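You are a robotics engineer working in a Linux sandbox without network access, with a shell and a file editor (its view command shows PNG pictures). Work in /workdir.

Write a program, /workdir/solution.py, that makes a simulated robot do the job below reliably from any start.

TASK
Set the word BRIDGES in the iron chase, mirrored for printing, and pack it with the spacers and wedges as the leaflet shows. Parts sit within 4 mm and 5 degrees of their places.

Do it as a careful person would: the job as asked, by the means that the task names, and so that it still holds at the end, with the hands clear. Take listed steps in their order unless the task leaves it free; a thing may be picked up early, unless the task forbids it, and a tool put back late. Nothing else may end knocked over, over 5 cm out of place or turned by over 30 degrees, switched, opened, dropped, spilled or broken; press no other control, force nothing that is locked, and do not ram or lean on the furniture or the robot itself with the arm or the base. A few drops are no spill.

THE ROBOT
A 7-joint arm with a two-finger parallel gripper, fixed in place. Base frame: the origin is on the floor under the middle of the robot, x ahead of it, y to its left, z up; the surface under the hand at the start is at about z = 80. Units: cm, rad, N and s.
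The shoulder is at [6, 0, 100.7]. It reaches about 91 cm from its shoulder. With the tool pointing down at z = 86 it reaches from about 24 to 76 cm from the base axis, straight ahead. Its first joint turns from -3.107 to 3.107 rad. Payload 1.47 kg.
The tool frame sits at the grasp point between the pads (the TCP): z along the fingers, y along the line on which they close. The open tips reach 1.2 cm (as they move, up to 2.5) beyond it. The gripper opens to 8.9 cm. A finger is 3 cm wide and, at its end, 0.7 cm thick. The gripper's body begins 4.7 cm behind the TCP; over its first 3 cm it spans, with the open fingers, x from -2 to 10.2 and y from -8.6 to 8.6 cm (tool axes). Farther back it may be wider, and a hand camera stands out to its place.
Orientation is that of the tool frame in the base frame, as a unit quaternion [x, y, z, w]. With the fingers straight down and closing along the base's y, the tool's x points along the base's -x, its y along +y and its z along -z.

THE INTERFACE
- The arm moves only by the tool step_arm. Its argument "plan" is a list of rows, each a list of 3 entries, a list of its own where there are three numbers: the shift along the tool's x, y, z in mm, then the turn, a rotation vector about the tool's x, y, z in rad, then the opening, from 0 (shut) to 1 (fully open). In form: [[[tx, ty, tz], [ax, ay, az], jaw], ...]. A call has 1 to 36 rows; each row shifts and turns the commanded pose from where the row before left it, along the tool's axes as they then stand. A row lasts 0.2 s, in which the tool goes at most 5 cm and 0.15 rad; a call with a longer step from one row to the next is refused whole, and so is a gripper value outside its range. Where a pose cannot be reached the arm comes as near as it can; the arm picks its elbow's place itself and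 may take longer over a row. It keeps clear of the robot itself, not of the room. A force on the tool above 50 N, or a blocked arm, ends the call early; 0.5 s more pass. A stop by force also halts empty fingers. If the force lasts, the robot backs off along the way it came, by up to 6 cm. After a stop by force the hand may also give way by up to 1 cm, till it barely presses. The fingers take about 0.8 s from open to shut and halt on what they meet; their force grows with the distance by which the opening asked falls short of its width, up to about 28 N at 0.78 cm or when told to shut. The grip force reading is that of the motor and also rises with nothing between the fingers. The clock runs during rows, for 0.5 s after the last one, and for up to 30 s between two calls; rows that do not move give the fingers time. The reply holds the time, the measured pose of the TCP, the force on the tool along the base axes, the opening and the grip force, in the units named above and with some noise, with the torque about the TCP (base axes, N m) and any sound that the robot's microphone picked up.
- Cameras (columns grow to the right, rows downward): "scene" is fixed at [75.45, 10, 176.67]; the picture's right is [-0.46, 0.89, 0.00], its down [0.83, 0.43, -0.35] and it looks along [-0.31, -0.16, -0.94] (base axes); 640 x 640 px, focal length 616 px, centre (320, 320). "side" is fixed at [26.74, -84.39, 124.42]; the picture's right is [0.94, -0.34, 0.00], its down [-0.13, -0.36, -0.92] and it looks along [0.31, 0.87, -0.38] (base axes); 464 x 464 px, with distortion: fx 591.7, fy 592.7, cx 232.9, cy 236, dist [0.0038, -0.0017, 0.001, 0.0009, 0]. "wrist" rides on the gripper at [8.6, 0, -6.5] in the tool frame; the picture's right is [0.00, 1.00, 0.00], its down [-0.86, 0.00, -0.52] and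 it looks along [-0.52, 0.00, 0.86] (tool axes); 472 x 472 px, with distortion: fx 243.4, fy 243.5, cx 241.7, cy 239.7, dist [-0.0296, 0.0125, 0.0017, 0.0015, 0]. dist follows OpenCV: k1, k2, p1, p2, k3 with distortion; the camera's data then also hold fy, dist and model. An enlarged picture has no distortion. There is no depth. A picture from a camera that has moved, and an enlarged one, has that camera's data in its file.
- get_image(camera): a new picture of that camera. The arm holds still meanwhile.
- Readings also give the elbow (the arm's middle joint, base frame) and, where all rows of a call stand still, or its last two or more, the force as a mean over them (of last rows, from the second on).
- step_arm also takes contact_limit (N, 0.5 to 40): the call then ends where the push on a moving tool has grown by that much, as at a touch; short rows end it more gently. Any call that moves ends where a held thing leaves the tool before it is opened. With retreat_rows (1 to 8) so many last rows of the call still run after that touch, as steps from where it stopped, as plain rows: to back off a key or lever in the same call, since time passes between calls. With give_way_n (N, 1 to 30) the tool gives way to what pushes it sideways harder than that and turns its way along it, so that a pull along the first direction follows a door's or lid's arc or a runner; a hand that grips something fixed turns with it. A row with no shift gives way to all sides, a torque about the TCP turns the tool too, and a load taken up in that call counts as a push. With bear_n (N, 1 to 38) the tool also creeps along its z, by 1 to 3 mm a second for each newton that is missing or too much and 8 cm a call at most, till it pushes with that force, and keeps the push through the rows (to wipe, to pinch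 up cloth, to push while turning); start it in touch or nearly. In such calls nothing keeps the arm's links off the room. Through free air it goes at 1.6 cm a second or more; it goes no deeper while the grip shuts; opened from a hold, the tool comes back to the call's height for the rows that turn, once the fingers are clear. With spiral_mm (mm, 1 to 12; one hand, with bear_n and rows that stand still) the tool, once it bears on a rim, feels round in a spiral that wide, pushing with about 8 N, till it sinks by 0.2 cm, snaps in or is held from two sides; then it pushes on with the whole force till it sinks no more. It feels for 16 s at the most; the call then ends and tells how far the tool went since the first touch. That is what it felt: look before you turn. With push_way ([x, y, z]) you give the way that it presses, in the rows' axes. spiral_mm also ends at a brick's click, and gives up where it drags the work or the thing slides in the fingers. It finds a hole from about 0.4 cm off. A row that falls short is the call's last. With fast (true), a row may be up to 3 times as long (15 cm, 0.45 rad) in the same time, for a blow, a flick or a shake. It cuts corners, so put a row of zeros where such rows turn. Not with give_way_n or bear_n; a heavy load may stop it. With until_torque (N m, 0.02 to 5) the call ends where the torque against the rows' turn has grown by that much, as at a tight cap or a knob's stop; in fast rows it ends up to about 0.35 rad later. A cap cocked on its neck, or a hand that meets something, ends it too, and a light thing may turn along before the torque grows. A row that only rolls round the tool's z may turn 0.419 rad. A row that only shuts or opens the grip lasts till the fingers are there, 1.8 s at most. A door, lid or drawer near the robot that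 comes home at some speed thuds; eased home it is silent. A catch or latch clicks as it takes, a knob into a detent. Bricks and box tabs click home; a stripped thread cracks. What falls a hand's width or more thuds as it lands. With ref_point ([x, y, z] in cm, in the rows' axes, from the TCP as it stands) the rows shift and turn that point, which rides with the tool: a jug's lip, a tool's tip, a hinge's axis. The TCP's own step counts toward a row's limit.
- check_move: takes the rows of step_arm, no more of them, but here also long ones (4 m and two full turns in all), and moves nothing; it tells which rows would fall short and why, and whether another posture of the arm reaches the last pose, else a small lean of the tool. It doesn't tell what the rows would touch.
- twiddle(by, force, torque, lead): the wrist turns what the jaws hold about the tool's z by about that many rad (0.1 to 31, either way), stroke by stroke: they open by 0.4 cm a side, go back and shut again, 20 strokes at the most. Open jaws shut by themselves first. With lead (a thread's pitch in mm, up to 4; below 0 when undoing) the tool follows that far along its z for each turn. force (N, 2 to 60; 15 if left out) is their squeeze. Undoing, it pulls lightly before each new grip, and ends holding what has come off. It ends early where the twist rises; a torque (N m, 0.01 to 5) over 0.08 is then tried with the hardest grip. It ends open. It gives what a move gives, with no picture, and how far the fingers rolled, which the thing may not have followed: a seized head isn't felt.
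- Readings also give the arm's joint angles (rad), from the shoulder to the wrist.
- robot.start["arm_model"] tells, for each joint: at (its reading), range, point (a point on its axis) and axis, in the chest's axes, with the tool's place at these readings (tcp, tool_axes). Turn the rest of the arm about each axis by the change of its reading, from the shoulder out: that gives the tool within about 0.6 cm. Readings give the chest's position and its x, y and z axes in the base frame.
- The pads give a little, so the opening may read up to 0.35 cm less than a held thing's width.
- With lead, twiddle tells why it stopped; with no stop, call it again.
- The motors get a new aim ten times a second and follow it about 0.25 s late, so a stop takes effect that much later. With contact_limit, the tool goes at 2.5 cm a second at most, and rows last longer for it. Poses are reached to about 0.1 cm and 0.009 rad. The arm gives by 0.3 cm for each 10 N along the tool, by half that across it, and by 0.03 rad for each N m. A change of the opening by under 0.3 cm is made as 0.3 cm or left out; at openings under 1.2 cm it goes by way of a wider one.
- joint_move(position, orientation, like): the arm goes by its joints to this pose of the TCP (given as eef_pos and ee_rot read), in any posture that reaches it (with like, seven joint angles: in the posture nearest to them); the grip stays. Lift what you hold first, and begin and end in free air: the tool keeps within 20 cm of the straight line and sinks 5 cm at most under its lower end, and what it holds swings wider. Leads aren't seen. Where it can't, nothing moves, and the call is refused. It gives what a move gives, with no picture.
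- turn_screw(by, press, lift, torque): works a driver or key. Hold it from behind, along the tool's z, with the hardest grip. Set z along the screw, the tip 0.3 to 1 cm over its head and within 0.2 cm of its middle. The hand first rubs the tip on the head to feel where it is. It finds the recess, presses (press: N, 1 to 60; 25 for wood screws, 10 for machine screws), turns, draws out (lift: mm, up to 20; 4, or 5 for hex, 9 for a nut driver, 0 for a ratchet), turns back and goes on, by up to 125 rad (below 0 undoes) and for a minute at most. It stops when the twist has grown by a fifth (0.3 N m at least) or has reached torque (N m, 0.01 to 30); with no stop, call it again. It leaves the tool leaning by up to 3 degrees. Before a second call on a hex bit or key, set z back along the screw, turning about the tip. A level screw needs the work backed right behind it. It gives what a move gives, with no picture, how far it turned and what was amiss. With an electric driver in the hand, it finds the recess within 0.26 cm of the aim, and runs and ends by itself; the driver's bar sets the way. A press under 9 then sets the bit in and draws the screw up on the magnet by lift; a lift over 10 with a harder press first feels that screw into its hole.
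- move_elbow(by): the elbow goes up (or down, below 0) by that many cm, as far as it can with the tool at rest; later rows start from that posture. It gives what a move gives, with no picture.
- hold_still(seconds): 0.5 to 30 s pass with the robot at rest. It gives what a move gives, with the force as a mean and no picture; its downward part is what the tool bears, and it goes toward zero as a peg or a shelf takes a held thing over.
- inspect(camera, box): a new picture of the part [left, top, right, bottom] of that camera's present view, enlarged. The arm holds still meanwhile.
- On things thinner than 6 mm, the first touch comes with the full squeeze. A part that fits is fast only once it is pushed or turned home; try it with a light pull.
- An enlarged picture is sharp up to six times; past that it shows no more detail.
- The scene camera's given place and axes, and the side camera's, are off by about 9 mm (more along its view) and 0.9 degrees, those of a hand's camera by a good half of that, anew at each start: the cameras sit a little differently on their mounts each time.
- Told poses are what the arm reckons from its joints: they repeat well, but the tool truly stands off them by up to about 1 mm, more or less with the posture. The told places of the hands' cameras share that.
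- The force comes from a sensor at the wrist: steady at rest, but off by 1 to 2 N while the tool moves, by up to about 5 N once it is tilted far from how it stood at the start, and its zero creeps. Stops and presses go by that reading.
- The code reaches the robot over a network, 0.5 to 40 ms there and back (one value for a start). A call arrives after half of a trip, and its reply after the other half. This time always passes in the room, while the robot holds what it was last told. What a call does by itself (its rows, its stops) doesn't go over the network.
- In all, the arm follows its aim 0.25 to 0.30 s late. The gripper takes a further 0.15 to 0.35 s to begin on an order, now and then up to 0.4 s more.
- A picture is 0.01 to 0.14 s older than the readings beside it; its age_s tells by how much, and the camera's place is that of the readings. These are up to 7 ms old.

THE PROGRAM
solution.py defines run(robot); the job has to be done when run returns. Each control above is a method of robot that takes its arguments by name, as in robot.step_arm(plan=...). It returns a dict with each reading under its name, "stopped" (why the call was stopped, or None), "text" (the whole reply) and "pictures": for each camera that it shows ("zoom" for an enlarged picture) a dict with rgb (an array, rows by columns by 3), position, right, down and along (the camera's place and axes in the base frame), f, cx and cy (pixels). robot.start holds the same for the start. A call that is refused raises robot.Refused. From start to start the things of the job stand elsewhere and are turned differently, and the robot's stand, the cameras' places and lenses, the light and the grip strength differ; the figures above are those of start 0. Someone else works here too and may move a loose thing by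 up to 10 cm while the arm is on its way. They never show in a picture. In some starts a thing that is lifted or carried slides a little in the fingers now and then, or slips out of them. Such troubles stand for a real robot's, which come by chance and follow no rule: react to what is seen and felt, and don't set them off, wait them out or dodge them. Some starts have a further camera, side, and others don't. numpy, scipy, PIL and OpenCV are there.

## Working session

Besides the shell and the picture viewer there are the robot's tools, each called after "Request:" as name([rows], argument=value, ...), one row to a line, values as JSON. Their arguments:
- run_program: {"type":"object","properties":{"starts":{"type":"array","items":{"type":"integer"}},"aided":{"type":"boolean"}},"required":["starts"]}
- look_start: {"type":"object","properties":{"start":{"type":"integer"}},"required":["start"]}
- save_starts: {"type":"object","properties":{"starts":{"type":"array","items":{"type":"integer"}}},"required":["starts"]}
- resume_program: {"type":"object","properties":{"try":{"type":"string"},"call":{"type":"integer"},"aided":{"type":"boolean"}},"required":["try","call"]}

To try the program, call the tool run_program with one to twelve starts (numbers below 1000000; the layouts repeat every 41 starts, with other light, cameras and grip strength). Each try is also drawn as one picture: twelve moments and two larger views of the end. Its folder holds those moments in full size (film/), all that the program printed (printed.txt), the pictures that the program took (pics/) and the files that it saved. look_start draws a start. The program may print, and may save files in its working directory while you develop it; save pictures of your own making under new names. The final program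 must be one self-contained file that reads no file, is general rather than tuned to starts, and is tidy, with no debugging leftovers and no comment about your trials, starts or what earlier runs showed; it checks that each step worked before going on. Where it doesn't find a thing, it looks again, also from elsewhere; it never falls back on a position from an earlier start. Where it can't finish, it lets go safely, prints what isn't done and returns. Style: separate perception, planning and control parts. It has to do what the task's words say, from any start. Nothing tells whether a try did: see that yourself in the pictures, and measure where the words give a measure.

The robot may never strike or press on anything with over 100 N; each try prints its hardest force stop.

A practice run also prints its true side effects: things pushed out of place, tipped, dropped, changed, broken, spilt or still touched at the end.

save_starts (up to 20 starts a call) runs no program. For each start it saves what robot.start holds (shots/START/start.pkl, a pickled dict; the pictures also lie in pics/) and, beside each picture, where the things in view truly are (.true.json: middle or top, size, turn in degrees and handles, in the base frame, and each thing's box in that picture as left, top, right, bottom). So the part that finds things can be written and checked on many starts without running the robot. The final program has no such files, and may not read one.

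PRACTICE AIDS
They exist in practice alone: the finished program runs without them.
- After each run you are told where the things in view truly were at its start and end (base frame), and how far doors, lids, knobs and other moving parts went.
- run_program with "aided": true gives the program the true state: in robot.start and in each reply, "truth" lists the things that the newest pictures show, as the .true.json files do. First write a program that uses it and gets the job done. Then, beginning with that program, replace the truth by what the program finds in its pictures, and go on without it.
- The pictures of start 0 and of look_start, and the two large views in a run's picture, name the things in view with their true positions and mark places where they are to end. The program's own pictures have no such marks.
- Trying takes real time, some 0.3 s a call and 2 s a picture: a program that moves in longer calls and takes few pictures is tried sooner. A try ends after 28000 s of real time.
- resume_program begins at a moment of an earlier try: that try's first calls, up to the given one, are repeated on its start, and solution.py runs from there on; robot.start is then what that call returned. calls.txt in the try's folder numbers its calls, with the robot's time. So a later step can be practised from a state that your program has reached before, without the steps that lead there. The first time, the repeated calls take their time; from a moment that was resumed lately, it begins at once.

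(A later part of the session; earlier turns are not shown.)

```bash
cd /workdir && cat src/planning.py
```

```text
from detect import *
# ======================================================================================
# Planning
# ======================================================================================

SHOULDER, LONGEST_REACH, WIDEST_HEADING = np.array([6.0, 0.0, 100.7]), 61.0, 2.6
JOINT = 0.02    # the gap that is aimed at between neighbours in the chase
ROLL = 0.52     # how far the hand rolls a lying spacer before it tips it over


@dataclass(eq=False)
class Slot:
    """A part's place in the chase and its way in, both in the chase's frame (x to the right, y away)."""
    name: str
    shape: Shape
    place: np.ndarray
    entry: tuple = (0, 0)       # where it is lowered, from its place
    dip: float = 0.5            # how far over the floor its lowest edge is while it slides
    slide: tuple = (0, 0, 0)    # the way in which it slides up to its neighbour
    overrun: float = 0.1        # how far beyond its place it may slide in feeling for that
    tilt: float = 0.0           # how far its leading end hangs down till then
    drop: float = 0.0           # how far over the floor it is let go

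    def error(self, part, chase):
        """How a part is shifted and turned from its place."""
        variants = [part, part.turned()] if part.shape.symmetric else [part]
        turns = [rotvec_of((inverse(chase.pose) @ v.pose)[:3, :3] @ self.place[:3, :3].T) for v in variants]
        return carry(inverse(chase.pose), part.centre) - self.shape.centre(self.place), min(turns, key=np.linalg.norm)

    def is_filled_by(self, part, chase):
        shift, turn = self.error(part, chase)
        return part.match > LIKELY and np.linalg.norm(shift) < 0.29 and np.linalg.norm(turn) < 0.065

    def is_near(self, part, chase):
        """Whether pushing, or pressing a wedge, will bring a part into its place."""
        shift, turn = self.error(part, chase)
        if self.shape.kind == 'wedge':
            return (np.abs(shift) < [0.27, 0.3, 0.8]).all() and np.linalg.norm(turn) < 0.15
        return (shift > [-1.3, -2.6, -0.3]).all() and (shift < 0.3).all() and (np.abs(turn) < [0.08, 0.08, 0.3]).all()

    def on_way_in(self, height, offset):
        """The part's pose at the entry, with its lowest edge at a height over the floor."""
        end = self.place[:3, 3] + np.array(self.slide) * self.shape.size[0] / 2
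        return shifted(turned_about(self.place, end, np.cross(Z, self.slide) * self.tilt), [*np.add(self.entry, offset), height])

    def allows(self, planned, hold):
        """Whether a hold is still close enough to the planned one to set the part with it."""
        change = inverse(planned) @ hold
        sideways = 1.5 if self.shape is LONG_SPACER else 0.5 if self.shape.kind == 'wedge' else 0.25
        return abs(change[0, 3]) < sideways and -0.5 < change[2, 3] < 0.2 and np.linalg.norm(rotvec_of(change[:3, :3])) < 0.1


def layout():
    """The slots in the leaflet's order.  The word runs from right to left, as its print is its mirror image."""
    right, far = np.array(CHASE_ROOM) / 2
    spacer, wedge = LONG_SPACER.size[1], LONG_WEDGE.size[1]
    row = far - spacer - LETTER_LENGTH / 2 - 2 * JOINT
    beside, endwise = {'entry': (-0.6, -1.2), 'slide': X}, {'dip': 0.45, 'slide': X, 'overrun': 0.3, 'tilt': 0.05}

    def place(x, y, yaw=0.0):
        return make_pose((x, y, CHASE_FLOOR), spin(Z * yaw))

    slots, edge = [Slot('far spacer', LONG_SPACER, place(0, far - spacer / 2 - JOINT), (-0.5, -1.8), **endwise)], right
    for letter in LETTERS:
        edge -= JOINT + letter.size[0]
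        slots.append(Slot(letter.name, letter, place(edge + letter.size[0] / 2, row), **beside))
    near = row - (LETTER_LENGTH + spacer) / 2 - JOINT
    return slots + [
        Slot('short spacer', SHORT_SPACER, place(edge - JOINT - spacer / 2, row, np.pi / 2), **beside),
        Slot('near spacer', LONG_SPACER, place(0, near), (-0.5, -1.3), drop=0.45, **endwise),
        Slot('long wedge', LONG_WEDGE, place(0, wedge / 2 - far + 3 * JOINT)),
        Slot('short wedge', SHORT_WEDGE, place(wedge / 2 - right + 4 * JOINT, row, np.pi / 2), (0, 0.45), 1.25, -Y, 0.15, 0.2)]


def assign(slots, scene):
    """For each slot the nearest part of its shape that no earlier slot has taken, or None."""
    free, chosen = list(scene.parts), {}
    for slot in slots:
        chosen[slot] = min((part for part in free if part.shape is slot.shape), default=None,
                           key=lambda part: np.linalg.norm(slot.error(part, scene.bench.chase)[0]))
        free = [part for part in free if part is not chosen[slot]]
    return chosen


def later_parts(slot, slots, scene):
    """The known parts for the slots after a slot, in their order."""
    parts = assign(slots, scene)
    return [parts[later] for later in slots[slots.index(slot) + 1:] if parts[later]]


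def stretch(tools):
    """How far the arm has to stretch for tool poses, less what it can."""
    fingers = tools[..., :3, 2]
    arm = tools[..., :3, 3] - 24.7 * fingers - SHOULDER
    along = (arm * fingers).sum(-1)
    return np.hypot(along, np.linalg.norm(arm - along[..., None] * fingers, axis=-1) - 7.6) - LONGEST_REACH


def strain(tools):
    """The stretch, but infinite where the wrist cannot roll so far."""
    fingers, side, place = tools[..., :3, 2], tools[..., :3, 0], tools[..., :3, 3]
    level = side[..., :2] + fingers[..., :2] * (side[..., 2] / (1 - fingers[..., 2] + 1e-9))[..., None]
    roll = wrap(np.arctan2(level[..., 1], level[..., 0]) - np.arctan2(place[..., 1], place[..., 0]))
    return np.where(np.abs(roll) < WIDEST_HEADING, stretch(tools), np.inf)


def lean_of(tools):
    return np.arccos(np.clip(-tools[..., 2, 2], -1, 1))


def routes(start, goal, body, obstacles, level):
    """Free ways between two stances, shortest first.  On a long way the body keeps over a level."""
    def via(stance, height, back):
        rise = max(height - body.placed(pose_of(stance)).lowest(), 0)
        return stance + np.r_[-np.clip(stance[0] - 38, 0, back), 0, rise, 0, 0, 0]

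    def margin(stance):
        return min(body.clearances(pose_of(stance), obstacles, 1.0)[0] - 0.05, 0.8)

    def free(a, b, least):
        tools = np.array([pose_of(s) for s in between(a, b, 1.2, 0.08)])
        return stretch(tools).max() < 1.5 and body.clearances(tools, obstacles, 1.0).min() > least

    first, last = margin(start), margin(goal)
    if np.linalg.norm((goal - start) * [1, 1, 0, 10, 10, 10]) < 6 and free(start, goal, min(first, last)):
        yield [goal]
    for rise, back in sorted(itertools.product((0, 2.5, 6, 12, 20, 27), (0, 6, 13, 22)), key=sum):
        a, b = via(start, level + rise, back), via(goal, level + rise, back)
        if free(start, a, first) and free(b, goal, last) and free(a, b, 0.75):
            yield [a, b, goal]


def viewpoints(point, way, distance, headings, mount, now, body, obstacles, blockers):
    """Stances from which the camera sees a point along about a way, the best first."""
    outward, tools, costs = unit([*point[:2], 0]), [], []
    for give, extra, heading, angle in itertools.product((0, 0.1, 0.2, 0.35, 0.55, 0.8), (0, 2, 5, 10, 16), headings,
                                                         (0.25, 0.42)):
        ray, upright = unit(unit(way) + give * outward), pointing(heading)
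        axes = swing(upright @ [-np.sin(angle), 0, np.cos(angle)], ray) @ upright
        tools.append(make_pose(point - (distance + extra) * ray - axes @ mount[:3, 3], axes))
        costs.append(6 * give + 0.15 * extra + 0.4 * abs(heading - now[3]) + lean_of(tools[-1]) + 3 * angle)
    tools, costs = np.array(tools), np.array(costs)
    usable = (strain(tools) < 0) & (np.hypot(*tools[:, :2, 3].T) > 28) & (lean_of(tools) < 0.9)
    for tool in tools[usable][np.argsort(costs[usable])]:
        if body.clearances(tool, obstacles, 2)[0] > 1.5 and not blockers.hide(carry(tool, mount[:3, 3]), point[None])[0]:
            yield stance_of(tool)


@dataclass
class Grip:
    hold: np.ndarray        # the tool's pose in the part's frame
    width: float
    opening: float = 0.0
    merit: float = 0.0
    turned: bool = False    # whether that frame is the one after half a turn of a symmetric part


def workable(part, pose, holds, width, merits, scene):
    """Those of the holds, all of one width, that the hand can take where the part lies."""
    tools = pose @ holds
    keep = (strain(tools) < 0) & (lean_of(tools) < 1.1)
    holds, tools, merits = holds[keep], tools[keep], merits[keep]
    obstacles, grips = scene.obstacles(part), []
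    above = tools + make_pose(1.5 * way_out(tools)) - np.eye(4)
    pinching = finger_boxes(width).clearances(tools, obstacles, 0.45)
    body = (palm_boxes(width + 1.2) + wrist_boxes()).clearances(tools, obstacles + part.boxes, 1.5)
    for play in (0.6, 0.3):
        fingers = finger_boxes(width + 2 * play)
        room = np.min([pinching, fingers.clearances(tools, obstacles, 0.45), fingers.clearances(above, obstacles, 0.45)], 0)
        total = merits + 5 * np.minimum(room, play) + body - lean_of(tools) - 0.3 * np.maximum(strain(tools) + 3, 0)
        grips += [Grip(holds[i], width, width + 2 * play, total[i]) for i in np.flatnonzero((room > 0.1) & (body > 0.4))]
    return grips


def setting_grips(part, slot, scene):
    """Grips with which a part goes straight into its slot, the best first.

    The fingertips stay over the chase's wall.  Beside a neighbour, the part juts out of the fingers towards it.
    """
    turn, shape = slot.place[:3, :3].T, part.shape
    across, along = np.abs(turn.T @ np.ptp(np.reshape(shape.handle, (3, 2)), axis=1))[:2]
    if shape.kind == 'wedge':
        options = [(Y, along, 0, 2.6)] + [(X, across, 0, 2.6)] * (shape is SHORT_WEDGE)
    elif shape is LONG_SPACER:
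        options = [(Y, along, offset, 0.9) for offset in (0, -2, 2, -4, 4)]
    else:
        options = [(Y, along, across / 2 - 0.25 - FINGER_HALF_WIDTH, 1.15 if shape.kind == 'letter' else 1.08)]
    grips = []
    for (closing, width, offset, height), sign in itertools.product(options, (1, -1)):
        hold = hold_at(turn @ [offset, 0, height], sign * turn @ closing, -Z, width)
        tool = scene.bench.chase.pose @ slot.place @ hold
        room = (palm_boxes(width + 0.5) + wrist_boxes()).clearances(tool, scene.obstacles(part), 1)[0]
        if room > 0.5 and strain(tool) < 0:
            for turned, pose in enumerate([part.pose, part.turned().pose][:1 + shape.symmetric]):
                roll = abs(stance_of(pose @ hold)[3] - stance_of(tool)[3])
                found = workable(part, pose, hold[None], width, np.array([room - 0.25 * abs(offset) - 0.1 * roll]), scene)
                grips += [replace(grip, turned=bool(turned)) for grip in found]
    return sorted(grips, key=lambda grip: -grip.merit)


def loose_grips(part, scene):
    """All grips on a part where it lies: across any pair of faces, leaning along the pads by any angle."""
    span = np.reshape(part.shape.handle, (3, 2))
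    middle, sizes, grips = span.mean(1), np.ptp(span, axis=1), []
    for axis in range(2 if part.shape.kind != 'spacer' else 3):
        closing, width = np.eye(3)[axis], sizes[axis]
        if width > WIDEST_GAP - 2 or abs(part.pose[2, axis]) > 0.75:
            continue
        face = grid(*[0 if i == axis else np.arange(0.05, size, 0.1) - size / 2 for i, size in enumerate(sizes)])
        offsets = np.arange(-3, 4) * max(0.4, (sizes.max() / 2 - 3) / 3)
        holds, merits = [], []
        for fingers in spin(closing * np.radians(np.arange(0, 360, 7.5))[:, None]) @ (Y if axis == 2 else -Z):
            if part.pose[2, :3] @ fingers < -0.45:
                side = np.cross(closing, fingers)
                for offset in offsets:
                    covered = (face @ fingers)[np.abs(face @ side - offset) < FINGER_HALF_WIDTH]
                    for depth in covered.min() + np.arange(0.25, 2.3, 0.25) if len(covered) else ():
                        area = 0.01 * (covered < depth).sum()
                        if area > 0.25:
                            tip = middle + offset * side + depth * fingers
                            holds += [hold_at(tip, sign * closing, fingers, width) for sign in (1, -1)]
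                            scant = area < 0.5 or depth - covered.min() < 0.4
                            merits += [1.5 * np.log(min(area, 2.5)) - 0.25 * abs(offset) - 30 * scant] * 2
        holds, merits = np.reshape(holds, (-1, 4, 4)), np.array(merits)
        clear = finger_boxes(width + 0.1).clearances(holds, part.shape.boxes, 0.1) > 0
        grips += workable(part, part.pose, holds[clear], width, merits[clear], scene)
    return sorted(grips, key=lambda grip: -grip.merit)


def attitudes_for(part):
    """The attitudes in which to put a part down, each with its worth: upright, on a side, or as it lies."""
    up = part.pose[2, :3]
    resting = np.eye(3)[np.argmax(np.abs(up))] * np.sign(up[np.argmax(np.abs(up))])
    ups = [(Z, 20)] + [(-Z, 20)] * (part.shape.kind == 'spacer')
    if resting[2] < -0.5:
        ups += [(way, 10) for way in (X, -X, Y, -Y)]
    elif resting[2] < 0.5:
        ups.append((resting, 0))
    return [(swing(way, Z) if way[2] > -0.5 else spin(X * np.pi), worth) for way, worth in ups]


def grounded(shape, attitude):
    """The pose in which a shape in an attitude stands over the origin."""
    pose = make_pose(rotation=attitude)
    return shifted(pose, -Z * shape.boxes.placed(pose).lowest() - shape.centre(pose) * [1, 1, 0])


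def landings(part, grips):
    """Grips, each with a pose over the origin in which it can let the part go on a level top, the best first."""
    shape, found, cache = part.shape, [], {}
    steepest = 0.18 if min(shape.size[:2]) < 0.6 * shape.size[2] else 0.31
    for grip in grips:
        key = (*np.round(grip.hold[:3, 1], 2), grip.opening)
        if key not in cache:
            poses, worths = [], []
            for (attitude, worth), slant in itertools.product(attitudes_for(part), (0, 0.09, -0.09, 0.17, -0.17, 0.3, -0.3)):
                if abs(slant) < steepest and (shape.radius < 3 or not slant or abs(grip.hold[0, 1]) > 0.9):
                    poses.append(grounded(shape, attitude @ spin(slant * grip.hold[:3, 1])))
                    worths.append(worth - 6 * abs(slant))
            corners = [boxes.corners().reshape(-1, 3) for boxes in (
                finger_boxes(grip.width) + finger_boxes(grip.opening), palm_boxes(grip.opening) + wrist_boxes())]
            cache[key] = np.array(poses), np.array(worths), corners
        poses, worths, corners = cache[key]
        tools = poses @ grip.hold
        fingers, body = ((points @ tools[:, 2, :3].T).min(0) + tools[:, 2, 3] for points in corners)
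        totals = grip.merit + worths + 5 * np.minimum(fingers, 0.4) + np.minimum(body, 1.2) - lean_of(tools)
        found += [(totals[i], grip, poses[i]) for i in np.flatnonzero((fingers > 0.12) & (body > 0.4) & (lean_of(tools) < 1.15))]
    return [(grip, pose) for _, grip, pose in sorted(found, key=lambda row: -row[0])]


def rests(part, grip, landing, scene):
    """Poses like the landing on free spots of the board, or of the table just before it, the best first."""
    board = scene.bench.board
    spots = np.concatenate([grid(np.arange(-30, 31, 2.5), np.arange(-7, 8, 2), BOARD.size[2]),
                            grid(np.arange(-28, 29, 4), -14.5, 0)])
    turns = spin(Z * np.arange(12)[:, None] * np.pi / 6)
    poses = (board.pose @ make_pose(spots[:, None], turns) @ landing).reshape(-1, 4, 4)
    corners = part.shape.boxes.placed(inverse(board.pose) @ poses).corners().reshape(len(poses), -1, 3)
    on_board = corners[..., 2].min(1) > BOARD.size[2] / 2
    borne = np.where(on_board, (np.abs(corners[..., :2]) < np.array(BOARD.size[:2]) / 2 - 0.3).all(axis=(1, 2)),
                     corners[..., 1].min(1) > -17.5)
    tools = poses @ grip.hold
    upright = make_pose(poses[:, :3, 3] + 3.5 * Z, pointing(0))
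    keep = borne & (strain(tools) < -1) & (strain(upright) < -3)
    poses, tools, on_board = poses[keep], tools[keep], on_board[keep]
    obstacles = scene.obstacles(part)
    footprint = Boxes.spanning(np.c_[np.transpose([f(part.shape.boxes.placed(landing).corners(), axis=(0, 1))
                                                   for f in (np.min, np.max)])])
    room = footprint.clearances(poses @ inverse(landing) @ make_pose(0.01 * Z), boxes_of(
        scene.others(part) + [scene.bench.chase]) + scene.clutter + scene.bench.leaflet.boxes.grown(4), 4.0)
    wrists = tools[:, :3, 3] - 24.7 * tools[:, :3, 2]
    costs = (0.03 * np.linalg.norm(poses[:, :2, 3] - part.centre[:2], axis=1) - room + 1.5 * ~on_board
             + 0.1 * np.abs(np.hypot(*wrists[:, :2].T) - 52) + 0.2 * np.abs(wrap(np.arctan2(tools[:, 1, 0], tools[:, 0, 0]))))
    hand = hand_boxes(grip.opening)
    for i in [i for i in np.argsort(costs) if room[i] > 1.6][:300]:
        littered = not on_board[i] and (part.shape.boxes.placed(poses[i]).distances(scene.litter) < 2).sum() > 20
        gaps = hand.placed(tools[i]).gaps(obstacles, 1)
        if not littered and gaps[:6].min() > 0.1 and gaps[6:].min() > 0.35:
            yield poses[i]


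def staging_grips(part, scene):
    """Grips with which a part can be put down on a free spot, upright if possible, the best first."""
    tried = []
    for grip, landing in landings(part, loose_grips(part, scene)):
        if not any(np.allclose(landing @ grip.hold * [1, 1, 1, 0], other, atol=0.05) for other in tried):
            tried.append(landing @ grip.hold * [1, 1, 1, 0])
            if next(rests(part, grip, landing, scene), None) is not None:
                yield grip
            if len(tried) > 25:
                return


def rolling_grips(part, scene):
    """Grips on the upper third of a long spacer that lies on its side, the best first."""
    if part.shape is not LONG_SPACER or abs(part.pose[2, 1]) < 0.9:
        return []
    up, width = Y * np.sign(part.pose[2, 1]), LONG_SPACER.size[2]
    offsets, signs = grid(np.arange(-4, 5, 2), [1, -1], 0).T[:2]
    holds = [hold_at(offset * X + width / 2 * Z + 0.15 * up, sign * Z, -up, width) for offset, sign in zip(offsets, signs)]
    return sorted(workable(part, part.pose, np.array(holds), width, -0.25 * np.abs(offsets), scene), key=lambda grip: -grip.merit)


def rolled_landings(part):
    """Poses over the origin in which a spacer that lay on its side stands on one edge, rolled either way."""
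    flat = swing(Y * np.sign(part.pose[2, 1]), Z)
    return [grounded(part.shape, spin(X * roll) @ flat) for roll in (ROLL, -ROLL)]


def hindrances(part, loose, scene):
    """Those of the loose parts that keep the hand from a part, or the part from being slid free; the likeliest first."""
    def frees(gone):
        cleared = replace(scene, parts=[other for other in scene.parts if other not in gone])
        return loose_grips(part, cleared) or (drag_plan(part, cleared) and not drag_plan(part, scene))

    gaps = {other: other.boxes.gaps(part.boxes, 7).min() for other in loose if other is not part}
    near = sorted((other for other in gaps if gaps[other] < 7), key=gaps.get)
    return [other for other in near if frees([other])] or (near if near and frees(near) else [])


def drag_plan(part, scene):
    """A pose of the shut fingers on a part's top, and the shift that slides the part furthest into the open; or None."""
    obstacles = scene.obstacles(part)
    beside = obstacles[obstacles.tops() > part.boxes.lowest() + 0.4]
    angles = np.arange(16) * np.pi / 8
    shifts = np.concatenate([np.c_[np.cos(angles), np.sin(angles), 0 * angles] * length for length in (0.7, 1.5, 3)])
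    steps = part.pose + make_pose(np.linspace(0, 1, 5)[:, None, None] * shifts) - np.eye(4)
    rooms = part.shape.boxes.clearances(steps, beside, 3).reshape(5, -1)
    middle = Boxes.spanning(np.clip(part.shape.handle, -2.5, 4))
    gains = middle.clearances(steps[-1], beside, 3) - middle.clearances(part.pose, beside, 3)
    merits = np.where((rooms.min(0) > min(rooms[0, 0], 0.2) - 0.1) & (gains > 0.3), gains, -np.inf)
    merits -= 0.05 * np.linalg.norm(part.centre + shifts - scene.bench.board.centre, axis=1)
    top, across = np.r_[part.centre[:2], part.boxes.tops().max()], unit(np.cross(Z, part.pose[:3, 0] + 1e-3 * Y))
    offsets = grid([0, -1, 1, -2.5, 2.5], [0, -0.5, 0.5], 0) * [min(part.shape.radius / 3, 1), 1, 0]
    for offset, sign in itertools.product(offsets, (1, -1)):
        tool = hold_at(top + offset[0] * np.cross(across, Z) + offset[1] * across, sign * across, -Z, 0)
        if np.isfinite(merits.max()) and strain(tool) < 0 and hand_boxes(0).clearances(tool, obstacles, 1)[0] > 0.1:
            return tool, shifts[np.argmax(merits)]
    return None


def squared(tool, planned):
    """A tool pose moved to where it is wanted, with the planned fingers' direction."""
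    return make_pose(tool[:3, 3], swing(tool[:3, 2], planned[:3, 2]) @ tool[:3, :3])


def pinched(part, tool, grip):
    """A part's pose once the pads have squared and centred it."""
    closing = part.pose[:3, :3] @ grip.hold[:3, 1]
    handle = carry(part.pose, np.reshape(part.shape.handle, (3, 2)).mean(1))
    pose = turned_about(part.pose, handle, rotvec_of(swing(closing, tool[:3, 1])))
    return shifted(pose, tool[:3, 1] * (tool[:3, 1] @ (tool[:3, 3] - handle)))


def settled(part, roll=np.zeros(3)):
    """A part's pose once it has rolled over its lowest edge and sunk onto its nearest face."""
    corners = part.boxes.corners().reshape(-1, 3)
    pivot = corners[np.argmin(corners[:, 2])]
    pose = turned_about(part.pose, pivot, roll)
    axis = np.argmax(np.abs(pose[2, :3]))
    pose = turned_about(pose, pivot, rotvec_of(swing(pose[:3, axis] * np.sign(pose[2, axis]), Z)))
    return righted(Thing(part.shape, pose)).pose


def fingertip_poses(point, chase):
    """The two poses of the shut fingers, tips at a point, in which their flat backs face the chase's long sides."""
    return [hold_at(point, sign * chase.pose[:3, 1], -Z, 0) for sign in (1, -1)]


def push_plan(part, slot, scene):
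    """How the shut fingertips push a part up to its place, first away from the robot, then to the right.

    Returns their first spot, the way, the distance to the part and the distance from there; None if they don't fit.
    """
    chase = scene.bench.chase
    shift = slot.error(part, chase)[0]
    way = X if shift[1] > -0.15 and shift[0] < -0.15 and part.shape is not LONG_SPACER else Y
    corners = part.shape.boxes.placed(inverse(chase.pose) @ part.pose).corners().reshape(-1, 3)
    middle = corners.mean(0)
    face = middle + way * ((corners - middle) @ way).min()
    low = part.shape is LONG_SPACER and face[1] > 0
    height = CHASE_FLOOR + (0.4 if low else 1.2)
    thickness = FINGER_HALF_WIDTH if way is X else 1.3 if low or part.shape.kind == 'letter' else 0.8
    run_up, distance = 0.5, (slot.shape.boxes.placed(slot.place).corners() @ way).min() - face @ way
    spots = [carry(chase.pose, [*(face + way * (advance - thickness))[:2], height]) for advance in (-run_up, distance - 0.35)]
    tools = np.array([fingertip_poses(spot, chase)[0] for spot in spots])
    if finger_boxes(0).clearances(tools, scene.obstacles(part), 1).min() < 0.05:
        return None
    return spots[0], chase.pose[:3, :3] @ way, run_up, distance
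```

```bash
cd /workdir && cat src/arm.py src/control.py
```

```text
from planning import *
# ======================================================================================
# Control
# ======================================================================================

TABLE = 80.0    # the height of the table top, roughly


class Arm:
    """Turns stances into rows and keeps track of where the arm was sent and where it is."""

    def __init__(self, robot):
        self.robot = robot
        self.read(robot.start)
        self.opening = self.gap
        azimuth = np.arctan2(self.tool[1, 3], self.tool[0, 3])
        self.aim = stance_of(self.tool, azimuth - robot.start['joint angles'][6])

    def read(self, reply):
        self.tool = make_pose(reply['eef_pos'], Rotation.from_quat(reply['ee_rot']).as_matrix())
        self.gap, self.force = reply['finger_gap'], np.array(reply['force'])
        self.reply = reply

    def rows(self, stances):
        poses = [pose_of(s) for s in [self.aim, *stances]]
        steps = [inverse(a) @ b for a, b in zip(poses, poses[1:])]
        jaw = float(np.clip(self.opening / WIDEST_GAP, 0, 1))
        return [[(10 * s[:3, 3]).tolist(), rotvec_of(s[:3, :3]).tolist(), jaw] for s in steps]

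    def spread(self, way, step, turn):
        """Stances along a way, with a rest at each of its corners."""
        return [s for a, b in zip([self.aim, *way], way) for s in between(a, b, step, turn) + [b]]

    def can_follow(self, way):
        stances = [s for a, b in zip([self.aim, *way], way) for s in between(a, b, 20, 0.6)]
        return not self.robot.check_move(plan=self.rows(stances)).get('would fall short')

    def follow(self, way, step=4.0, turn=0.14, limit=None, bear=None):
        """Goes through the stances of a way, up to a contact limit or bearing down.  Returns whether it got to the end."""
        stances = self.spread(way, step, turn)
        forces = {name: force for name, force in (('contact_limit', limit), ('bear_n', bear)) if force}
        for first in range(0, len(stances), 36):
            batch = stances[first:first + 36]
            self.read(self.robot.step_arm(plan=self.rows(batch), **forces))
            if self.reply['stopped']:
                self.aim = self.stop_point([self.aim, *batch])
                return False
            self.aim = batch[-1]
            error = stance_of(self.tool, self.aim[3]) - self.aim
            self.aim = self.aim + error * (1 if np.linalg.norm(error[:3]) > 0.3 else 0.3)
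        return True

    def stop_point(self, stances):
        """Where on its way the commanded pose was left by a stop."""
        way = np.array([s for a, b in zip(stances, stances[1:]) for s in between(a, b, 0.02, 0.002)])
        here = stance_of(self.tool, way[np.argmin(np.linalg.norm(way[:, :3] - self.tool[:3, 3], axis=1)), 3])
        misses = np.linalg.norm((way - here) * [1, 1, 1, 10, 10, 10], axis=1)
        return way[np.argmin(misses)] if misses.min() < 0.4 else here

    @property
    def wound_up(self):
        """Whether the shoulder has drifted far round from the way to the hand."""
        return abs(self.reply['joint angles'][0] - np.arctan2(self.tool[1, 3], self.tool[0, 3])) > 1.3

    def unwind(self, stance):
        """Goes by the joints to a stance, with the elbow straight over the way to the hand."""
        tool, azimuth = pose_of(stance), float(np.arctan2(stance[1], stance[0]))
        try:
            self.read(self.robot.joint_move(position=tool[:3, 3].tolist(),
                                            orientation=Rotation.from_matrix(tool[:3, :3]).as_quat().tolist(),
                                            like=[azimuth, 0.0, 0.0, 1.5, 0.0, 1.5, azimuth - float(stance[3])]))
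        except self.robot.Refused:
            return
        self.aim = stance_of(self.tool, stance[3])

    def set_gap(self, gap):
        self.opening = gap
        self.read(self.robot.step_arm(plan=self.rows([self.aim])))
        return self.gap

    def picture(self, camera, box):
        return self.robot.inspect(camera=camera, box=[int(round(b)) for b in box])['pictures']['zoom']
from arm import *
class Setback(Exception):
    """A step did not work; the job goes on after a new look at the thing that is in doubt."""

    def __init__(self, reason, doubted=None):
        super().__init__(reason)
        self.doubted = doubted


class Mover:
    """Takes the hand, and the part in it, round the things of the scene."""

    def __init__(self, arm, scene):
        self.arm, self.scene = arm, scene
        self.part = self.grip = None

    def body(self):
        hand = hand_boxes(self.arm.gap)
        return hand + self.part.shape.boxes.placed(inverse(self.grip.hold)) if self.part else hand

    def follow(self, way, **how):
        """Returns whether the way was free; a part that is no longer in the fingers is a setback."""
        arrived = self.arm.follow(way, **how)
        if self.part:
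            self.part.pose = self.arm.tool @ inverse(self.grip.hold)
            if not arrived:
                self.arm.set_gap(0)
            if self.arm.gap < self.grip.width - 0.45:
                lost, self.part = self.part, None
                self.scene.parts.remove(lost)
                raise Setback(f'the {lost.shape.name} slipped out', lost)
        return arrived

    def go(self, tool, **how):
        return self.follow([stance_of(tool, self.arm.aim[3])], **how)

    def ease_to(self, tool, limit):
        """Goes to a pose unless it touches something; after a touch it tries once more, slowly."""
        return any(self.go(tool, step=step, limit=limit) for step in (0.3, 0.08))

    def shift(self, by, **how):
        return self.follow([self.arm.aim + np.r_[by, 0, 0, 0]], **how)

    def rise(self, height):
        """Goes up along the pads."""
        way = way_out(self.arm.tool)
        return self.shift(way * height / way[2], step=1.2)

    def feel(self, way, distance, limit, beyond=0.5):
        """Goes along a way till a touch that is expected after a distance.  Returns how far it went."""
        start = self.arm.tool[:3, 3]

        def left():
            return distance - way @ (self.arm.tool[:3, 3] - start)

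        if distance > 0.7:
            self.shift(way * (distance - 0.5), step=0.25, limit=limit + 2)
        for _ in range(3):
            if self.shift(way * (left() + beyond), step=0.06, limit=limit) or left() < 0.22:
                break
        return distance - left()

    def travel(self, goal, then=()):
        """Goes to a stance by a free route, if there is one from whose end the stances in then are in reach."""
        bench = self.scene.bench
        level = (bench.chase.pose[2, 3] if bench else TABLE) + (3.3 if self.part else 5)
        ways = routes(self.arm.aim, goal, self.body(), self.scene.obstacles(self.part), level)
        for way in itertools.islice(ways, 3):
            if self.arm.can_follow([*way, *then]):
                if not self.follow(way, step=3.0 if self.part else 4.5):
                    raise Setback(f'the arm was stopped: {self.arm.reply["stopped"]}')
                return True
        return False

    def unwind(self):
        """Takes the arm's plain posture, high over the near part of the table."""
        hub = np.array([40, 0, TABLE + 36, 0, 0, 0])
        if self.travel(hub):
            self.arm.unwind(hub)

    def get_ready(self):
        """Shuts the fingers, which frees the camera's view, and goes up to the plain posture."""
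        self.arm.opening = 0
        self.shift(Z * max(TABLE + 34 - self.arm.aim[2], 0))
        self.unwind()


class Scout:
    """Takes the wrist camera about and has the scene brought up to date."""

    def __init__(self, mover):
        self.mover, self.arm, self.scene = mover, mover.arm, mover.scene
        self.lens = Lens(self.arm.robot.start['pictures']['wrist'], self.arm.tool)
        self.chance = np.random.default_rng(0)

    def snap(self, point, radius):
        """A view of the surroundings of a point from where the hand is."""
        local = carry(inverse(self.arm.tool @ self.lens.mount), point)
        half = np.clip(radius / local[2] * self.lens.focal, 45, self.lens.size.min() / 2)
        middle = np.clip(local[:2] / local[2] * self.lens.focal + self.lens.centre, half, self.lens.size - half)
        return View(self.arm.picture('wrist', [*(middle - half), *(middle + half)]), self.arm.tool, self.arm.gap, self.lens)

    def aim_at(self, point, way, distance, headings=None, over=None):
        """Brings the camera to where it sees a point along about a way, with the hand over a height."""
        if headings is None:
            headings = [self.arm.aim[3], *np.radians([-135, -90, -45, 0, 45, 90, 135])]
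        obstacles = self.scene.obstacles()
        if over:
            obstacles += Boxes.spanning((-100, 200, -150, 150, 0, over - 1.5))
        stances = viewpoints(point, way, distance, headings, self.lens.mount, self.arm.aim, self.mover.body(), obstacles,
                             self.scene.blockers_at(point))
        return any(self.mover.travel(stance) for stance in itertools.islice(stances, 0, 24, 4))

    def look(self, point, ways, distance, radius, **how):
        return [self.snap(point, radius) for way in ways if self.aim_at(point, way, distance, **how)]

    def find_bench(self):
        """Finds the board, the chase and the leaflet from high up, and fits the camera's place on the hand."""
        self.scene.clutter = Boxes.spanning((25, 200, -150, 150, 0, TABLE + 24))
        views = []
        for x, ys in ((58, (-22, 0, 22)), (48, (40, 0, -40)), (68, (-30, 0, 30))):
            for y in ys:
                views += self.look(np.array([x, y, TABLE]), [-Z], 42, np.inf, headings=[0.0], over=TABLE + 30)
            bench = find_bench(views, TABLE) if views else None
            if bench and min(thing.match for thing in vars(bench).values()) > LIKELY:
                break
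        else:
            raise Setback('the board with the chase was not found')
        self.scene.bench, self.scene.clutter, middle = bench, Boxes(), bench.chase.centre
        for heading, way, distance in ((90, (0.1, 0, -1), 30), (90, (0.2, -0.55, -1), 21), (90, (0.1, 0.25, -1), 21),
                                       (0, (0.5, 0, -1), 22), (0, (0.05, 0, -1), 22), (-90, (0.1, -0.25, -1), 21),
                                       (-90, (0.2, 0.55, -1), 21), (-90, (0.1, 0, -1), 30)):
            views += self.look(middle, [way], distance, 13.5, headings=[np.radians(heading)], over=bench.table + 8)
        calibrate(bench, views)
        if bench.chase.match < LIKELY:
            raise Setback('the chase could not be measured')

    def survey(self, middle, half_size, spacing, distance):
        """Looks an area over for the parts that are not known; while none is, also for other things that stand tall."""
        scene, views, wide = self.scene, [], []
        xs, ys = (np.linspace(-half, half, int(np.ceil(2 * half / spacing - 0.4)) + 1) for half in half_size)
        headings, over = ([0.0], 29) if distance > 30 else (None, 10)
        for k, y in enumerate(ys if self.arm.aim[1] < middle[1] else ys[::-1]):
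            for x in xs[::-1 if k % 2 else 1]:
                point = np.array([middle[0] + x, middle[1] + y, scene.bench.chase.pose[2, 3]])
                if self.aim_at(point, -Z, distance, headings, scene.bench.table + over):
                    views.append(self.snap(point, 0.55 * distance))
                    wide += [] if scene.parts else [self.snap(point, np.inf)]
        if views:
            for part in [part for part in scene.parts if not scene.in_chase(part)]:
                scene.confirm(part, views)
            plan = Plan(views, middle, np.array(half_size) + 0.3 * distance, scene.bench.table, scene.bench.leaflet.solid)
            found, litter = find_parts(without(PARTS, scene.parts), views, plan, scene.bench, scene.parts)
            scene.parts += found
            if wide:
                scene.litter, scene.clutter = litter, find_clutter(wide, scene.bench, scene.parts)

    def survey_all(self):
        shift = self.chance.uniform(-4, 4, 3) if self.scene.parts else 0
        self.survey(self.scene.bench.chase.centre + shift, (14, 40), 15, 38)

    def search_round(self, point):
        self.survey(point + self.chance.uniform(-1.5, 1.5, 3), (8, 8), 9, 27)

    def close_views(self, part):
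        """Views of a part from either side; a letter that is not upright is seen from before and behind."""
        out = unit(part.centre * [1, 1, 0])
        side = 0.4 * np.cross(Z, out)
        ways = [0.35 * out + side - Z, 0.1 * out - side - Z]
        if part.shape.kind == 'letter' and part.pose[2, 2] < 0.5:
            face = unit(part.pose[:3, 2 if part.pose[2, 2] > -0.5 else 0] * [1, 1, 0])
            ways = [0.8 * face - Z, -0.8 * face - Z, 0.4 * np.cross(Z, face) - Z]
        return self.look(part.centre, ways, 17 + part.shape.radius, 5.5 + 0.7 * part.shape.radius)

    def examine(self, part, open_shapes):
        """Looks closely at a part and its neighbours.  It may turn out to be another of the open shapes, or gone."""
        scene, views = self.scene, self.close_views(part)
        if not views:
            raise Setback(f'there is no view of the {part.shape.name}')
        best = recognise(part, [shape for shape in open_shapes if shape.kind == 'letter'], views, scene)
        if best.match < LIKELY:
            scene.parts.remove(part)
            raise Setback(f'the {part.shape.name} is not where it was', part)
        for other in scene.others(part):
            if other.shape is best.shape is not part.shape:
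                other.shape = part.shape
        part.adopt(best)
        for other in scene.others(part):
            if other.boxes.gaps(part.boxes, 4).min() < 4 and not scene.in_chase(other):
                scene.confirm(other, views)
        return views

    def check_forme(self, slots):
        """Looks at the chase and at all that is in it, and into the slots of parts that are not known."""
        scene, bench, side = self.scene, self.scene.bench, np.sign(self.arm.aim[3])
        ways = [(0.5, -0.25 * side, -1), (0.03, 0.25 * side, -1)]
        views = self.look(bench.chase.centre + 1.5 * Z, ways, 21, 14)
        if not scene.refit_chase(views):
            wide = self.look(bench.chase.centre, ways, 38, np.inf, over=bench.table + 29)
            found = find_chase(wide, bench.board) if wide else None
            if not found or found.match < LIKELY:
                raise Setback('the chase is not to be seen')
            scene.move_chase(Thing(CHASE, shifted(found.pose, Z * (bench.chase.pose[2, 3] - found.pose[2, 3]))))
            views = self.look(bench.chase.centre + 1.5 * Z, ways, 21, 14)
            scene.refit_chase(views)
        for part in [part for part in scene.parts if scene.in_chase(part, 1)]:
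            scene.confirm(part, views)
        for slot in slots:
            if slot.shape in without(PARTS, scene.parts):
                guess = track(Thing(slot.shape, bench.chase.pose @ slot.place), views, scene.blockers(), bench, 1)
                scene.parts += choose([guess], [slot.shape], boxes_of(scene.parts), 0.5)

    def check_hold(self):
        """Looks at the part in the fingers and at what lies under it.  Returns the view."""
        part, grip = self.mover.part, self.mover.grip
        view = self.snap(part.centre, np.inf if part.shape.radius > 3 or self.scene.in_chase(part, 3) else 6)
        part.adopt(fit_held(part, view, self.arm.gap))
        grip.hold = inverse(part.pose) @ self.arm.tool
        return view


class Handler:
    """Takes, puts, turns over and pushes the parts."""

    def __init__(self, mover, scout):
        self.mover, self.scout, self.arm, self.scene = mover, scout, mover.arm, mover.scene

    def pick(self, part, grips, views):
        """Lifts a part with the first of the grips that the arm can reach.  Returns False if there is none."""
        mover, arm, name = self.mover, self.arm, part.shape.name
        for grip in itertools.islice(grips, 6):
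            pose = (part.turned() if grip.turned else part).pose
            tool = pose @ grip.hold
            back = way_out(tool) * (3 + np.ptp(part.boxes.corners()[..., 2]) / 4)
            if mover.travel(stance_of(shifted(tool, back)), [stance_of(tool)]):
                break
        else:
            return False
        part.pose = pose
        arm.set_gap(grip.opening)
        view, blockers = self.scout.snap(part.centre, 4 + part.shape.radius), self.scene.blockers(part)
        part.adopt(track(part, [*views, view], blockers, self.scene.bench))
        if judge(Thing(part.shape, part.pose), [view], blockers, 0.1).match < DOUBTFUL:
            self.scene.parts.remove(part)
            raise Setback(f'the {name} is no longer there', part)
        if np.linalg.norm((part.pose @ grip.hold - tool)[:3, 3]) < 0.5:
            tool = squared(part.pose @ grip.hold, tool)
        mover.go(shifted(tool, back))
        if not mover.ease_to(tool, 4):
            raise Setback(f'the fingers met something beside the {name}', part)
        if not -0.45 < arm.set_gap(0) - grip.width < 0.3:
            arm.set_gap(grip.opening)
            raise Setback(f'the fingers did not close on the {name} as they should', part)
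        mover.part, mover.grip = part, Grip(inverse(pinched(part, arm.tool, grip)) @ arm.tool, grip.width, grip.opening)
        mover.shift(3 * Z, step=1.0)
        return True

    def let_go(self, play):
        self.mover.part = None
        self.arm.set_gap(self.mover.grip.width + play)
        self.mover.rise(3.2)

    def touch_down(self, landings):
        """Takes the part in the fingers to a free spot and lowers it in one of the landings.  Returns whether it could."""
        mover, part, grip = self.mover, self.mover.part, self.mover.grip
        poses = (pose for landing in landings for pose in itertools.islice(rests(part, grip, landing, self.scene), 0, 24, 6))
        for pose in itertools.islice(poses, 16):
            if mover.travel(stance_of(shifted(pose @ grip.hold, 2.5 * Z)), [stance_of(pose @ grip.hold)]):
                mover.feel(-Z, 2.5, 2)
                return True
        return False

    def put_down(self):
        """Puts the part in the fingers on a free spot, or else on what is under it."""
        part = self.mover.part
        self.scout.check_hold()
        if not self.touch_down(landing for _, landing in landings(part, [self.mover.grip])):
            self.mover.feel(-Z, part.boxes.lowest() - self.scene.bench.table, 2)
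        part.pose = settled(part)
        self.let_go(1.2)

    def roll_over(self):
        """Sets the lying spacer in the fingers on one edge and tips it upright with the upper finger."""
        mover, part = self.mover, self.mover.part
        mover.grip.opening = mover.grip.width + 0.3
        if not self.touch_down(rolled_landings(part)):
            return self.put_down()
        way = -unit(self.arm.tool[:3, 2] * [1, 1, 0])
        mover.part = None
        self.arm.set_gap(mover.grip.opening)
        mover.follow([self.arm.aim + np.r_[way * ahead + Z * up, 0, 0, 0] for ahead, up in ((0.5, 0.28), (1.5, 0.4))], step=0.1)
        mover.shift(2.5 * Z, step=0.5)
        part.pose = settled(part, np.cross(Z, way) * (np.pi / 2 - ROLL))

    def free_hand(self):
        self.mover.rise(3)
        if self.mover.part:
            self.put_down()

    def set_in(self, slot):
        """Takes the part in the fingers into the chase, up against its neighbour, and lets it go."""
        mover, part, grip, chase = self.mover, self.mover.part, self.mover.grip, self.scene.bench.chase

        def tool_at(height, offset=(0, 0)):
            return chase.pose @ slot.on_way_in(height, offset) @ grip.hold

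        if not mover.travel(stance_of(tool_at(3.0))):
            raise Setback(f'there is no way to the place of the {slot.name}')
        planned = grip.hold
        if not self.scene.refit_chase([self.scout.check_hold()], part):
            raise Setback('the chase is not where it was', chase)
        if not slot.allows(planned, grip.hold):
            raise Setback(f'the {slot.name} has slid in the fingers')
        across = np.cross(Z, slot.slide)[:2] if np.any(slot.slide) else Y[:2]
        for offset in (0, 0.2, -0.2):
            mover.go(tool_at(3.0, offset * across))
            if mover.ease_to(tool_at(slot.dip, offset * across), 2.5):
                break
            mover.shift(Z * 0.8)
        else:
            raise Setback(f'something is in the way of the {slot.name}', chase)
        if np.any(slot.slide):
            way = chase.pose[:3, :3] @ slot.slide
            mover.feel(way, -np.dot(slot.entry, slot.slide[:2]), 1.3, slot.overrun)
            if slot.tilt:
                end = part.pose[:3, 3] + way * slot.shape.size[0] / 2
                level = turned_about(pose_of(self.arm.aim), end, np.cross(way, Z) * slot.tilt)
                mover.go(level, step=0.1, turn=0.01, limit=3)
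                mover.shift(-0.1 * way, step=0.05, limit=2)
        if not slot.drop:
            mover.feel(-Z, part.pose[2, 3] - chase.pose[2, 3] - CHASE_FLOOR, 2)
        part.pose = shifted(part.pose, -Z * slot.drop)
        self.let_go(0.5)

    def fingertips_over(self, tools, height):
        """Brings the shut fingers over one of some poses, and returns that one."""
        self.arm.set_gap(0)
        for tool in sorted(tools, key=lambda tool: abs(stance_of(tool)[3] - self.arm.aim[3])):
            if self.mover.travel(stance_of(shifted(tool, height * Z))):
                return tool
        raise Setback('there is no way for the fingertips')

    def snug(self, part, slot):
        """Presses a wedge down, or pushes another part up to its place.  Returns False if the fingers don't fit."""
        mover, chase = self.mover, self.scene.bench.chase
        if slot.shape.kind == 'wedge':
            proud = max(slot.error(part, chase)[0][2], 0)
            self.fingertips_over(fingertip_poses(carry(part.pose, Z * part.shape.size[2]), chase), 1)
            part.pose = shifted(part.pose, -Z * np.clip(mover.feel(-Z, 1 + proud, 6) - 1, 0, proud))
            mover.rise(2.5)
            return True
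        plan = push_plan(part, slot, self.scene)
        if plan:
            spot, way, run_up, distance = plan
            if not mover.ease_to(self.fingertips_over(fingertip_poses(spot, chase), 2.2), 3):
                raise Setback(f'the fingers met something beside the {part.shape.name}', chase)
            gone = mover.feel(way, run_up + distance, 1.2, 0.35)
            part.pose = shifted(part.pose, way * np.clip(gone - run_up, 0, max(distance, 0)))
            mover.follow([self.arm.aim + np.r_[-0.5 * way + Z * rise, 0, 0, 0] for rise in (0, 2.5)], step=1.2)
        return bool(plan)

    def drag(self, part):
        """Slides a part that cannot be gripped into the open, with the fingertips bearing on its top."""
        plan = drag_plan(part, self.scene)
        if not plan:
            raise Setback(f'the {part.shape.name} cannot be taken', part)
        tool, shift = plan
        self.fingertips_over([tool], 1.5)
        self.mover.feel(-Z, 1.5, 2, 1.5)
        self.mover.shift(shift, step=0.12, bear=3)
        self.mover.rise(3)
        part.pose = shifted(part.pose, shift)
```

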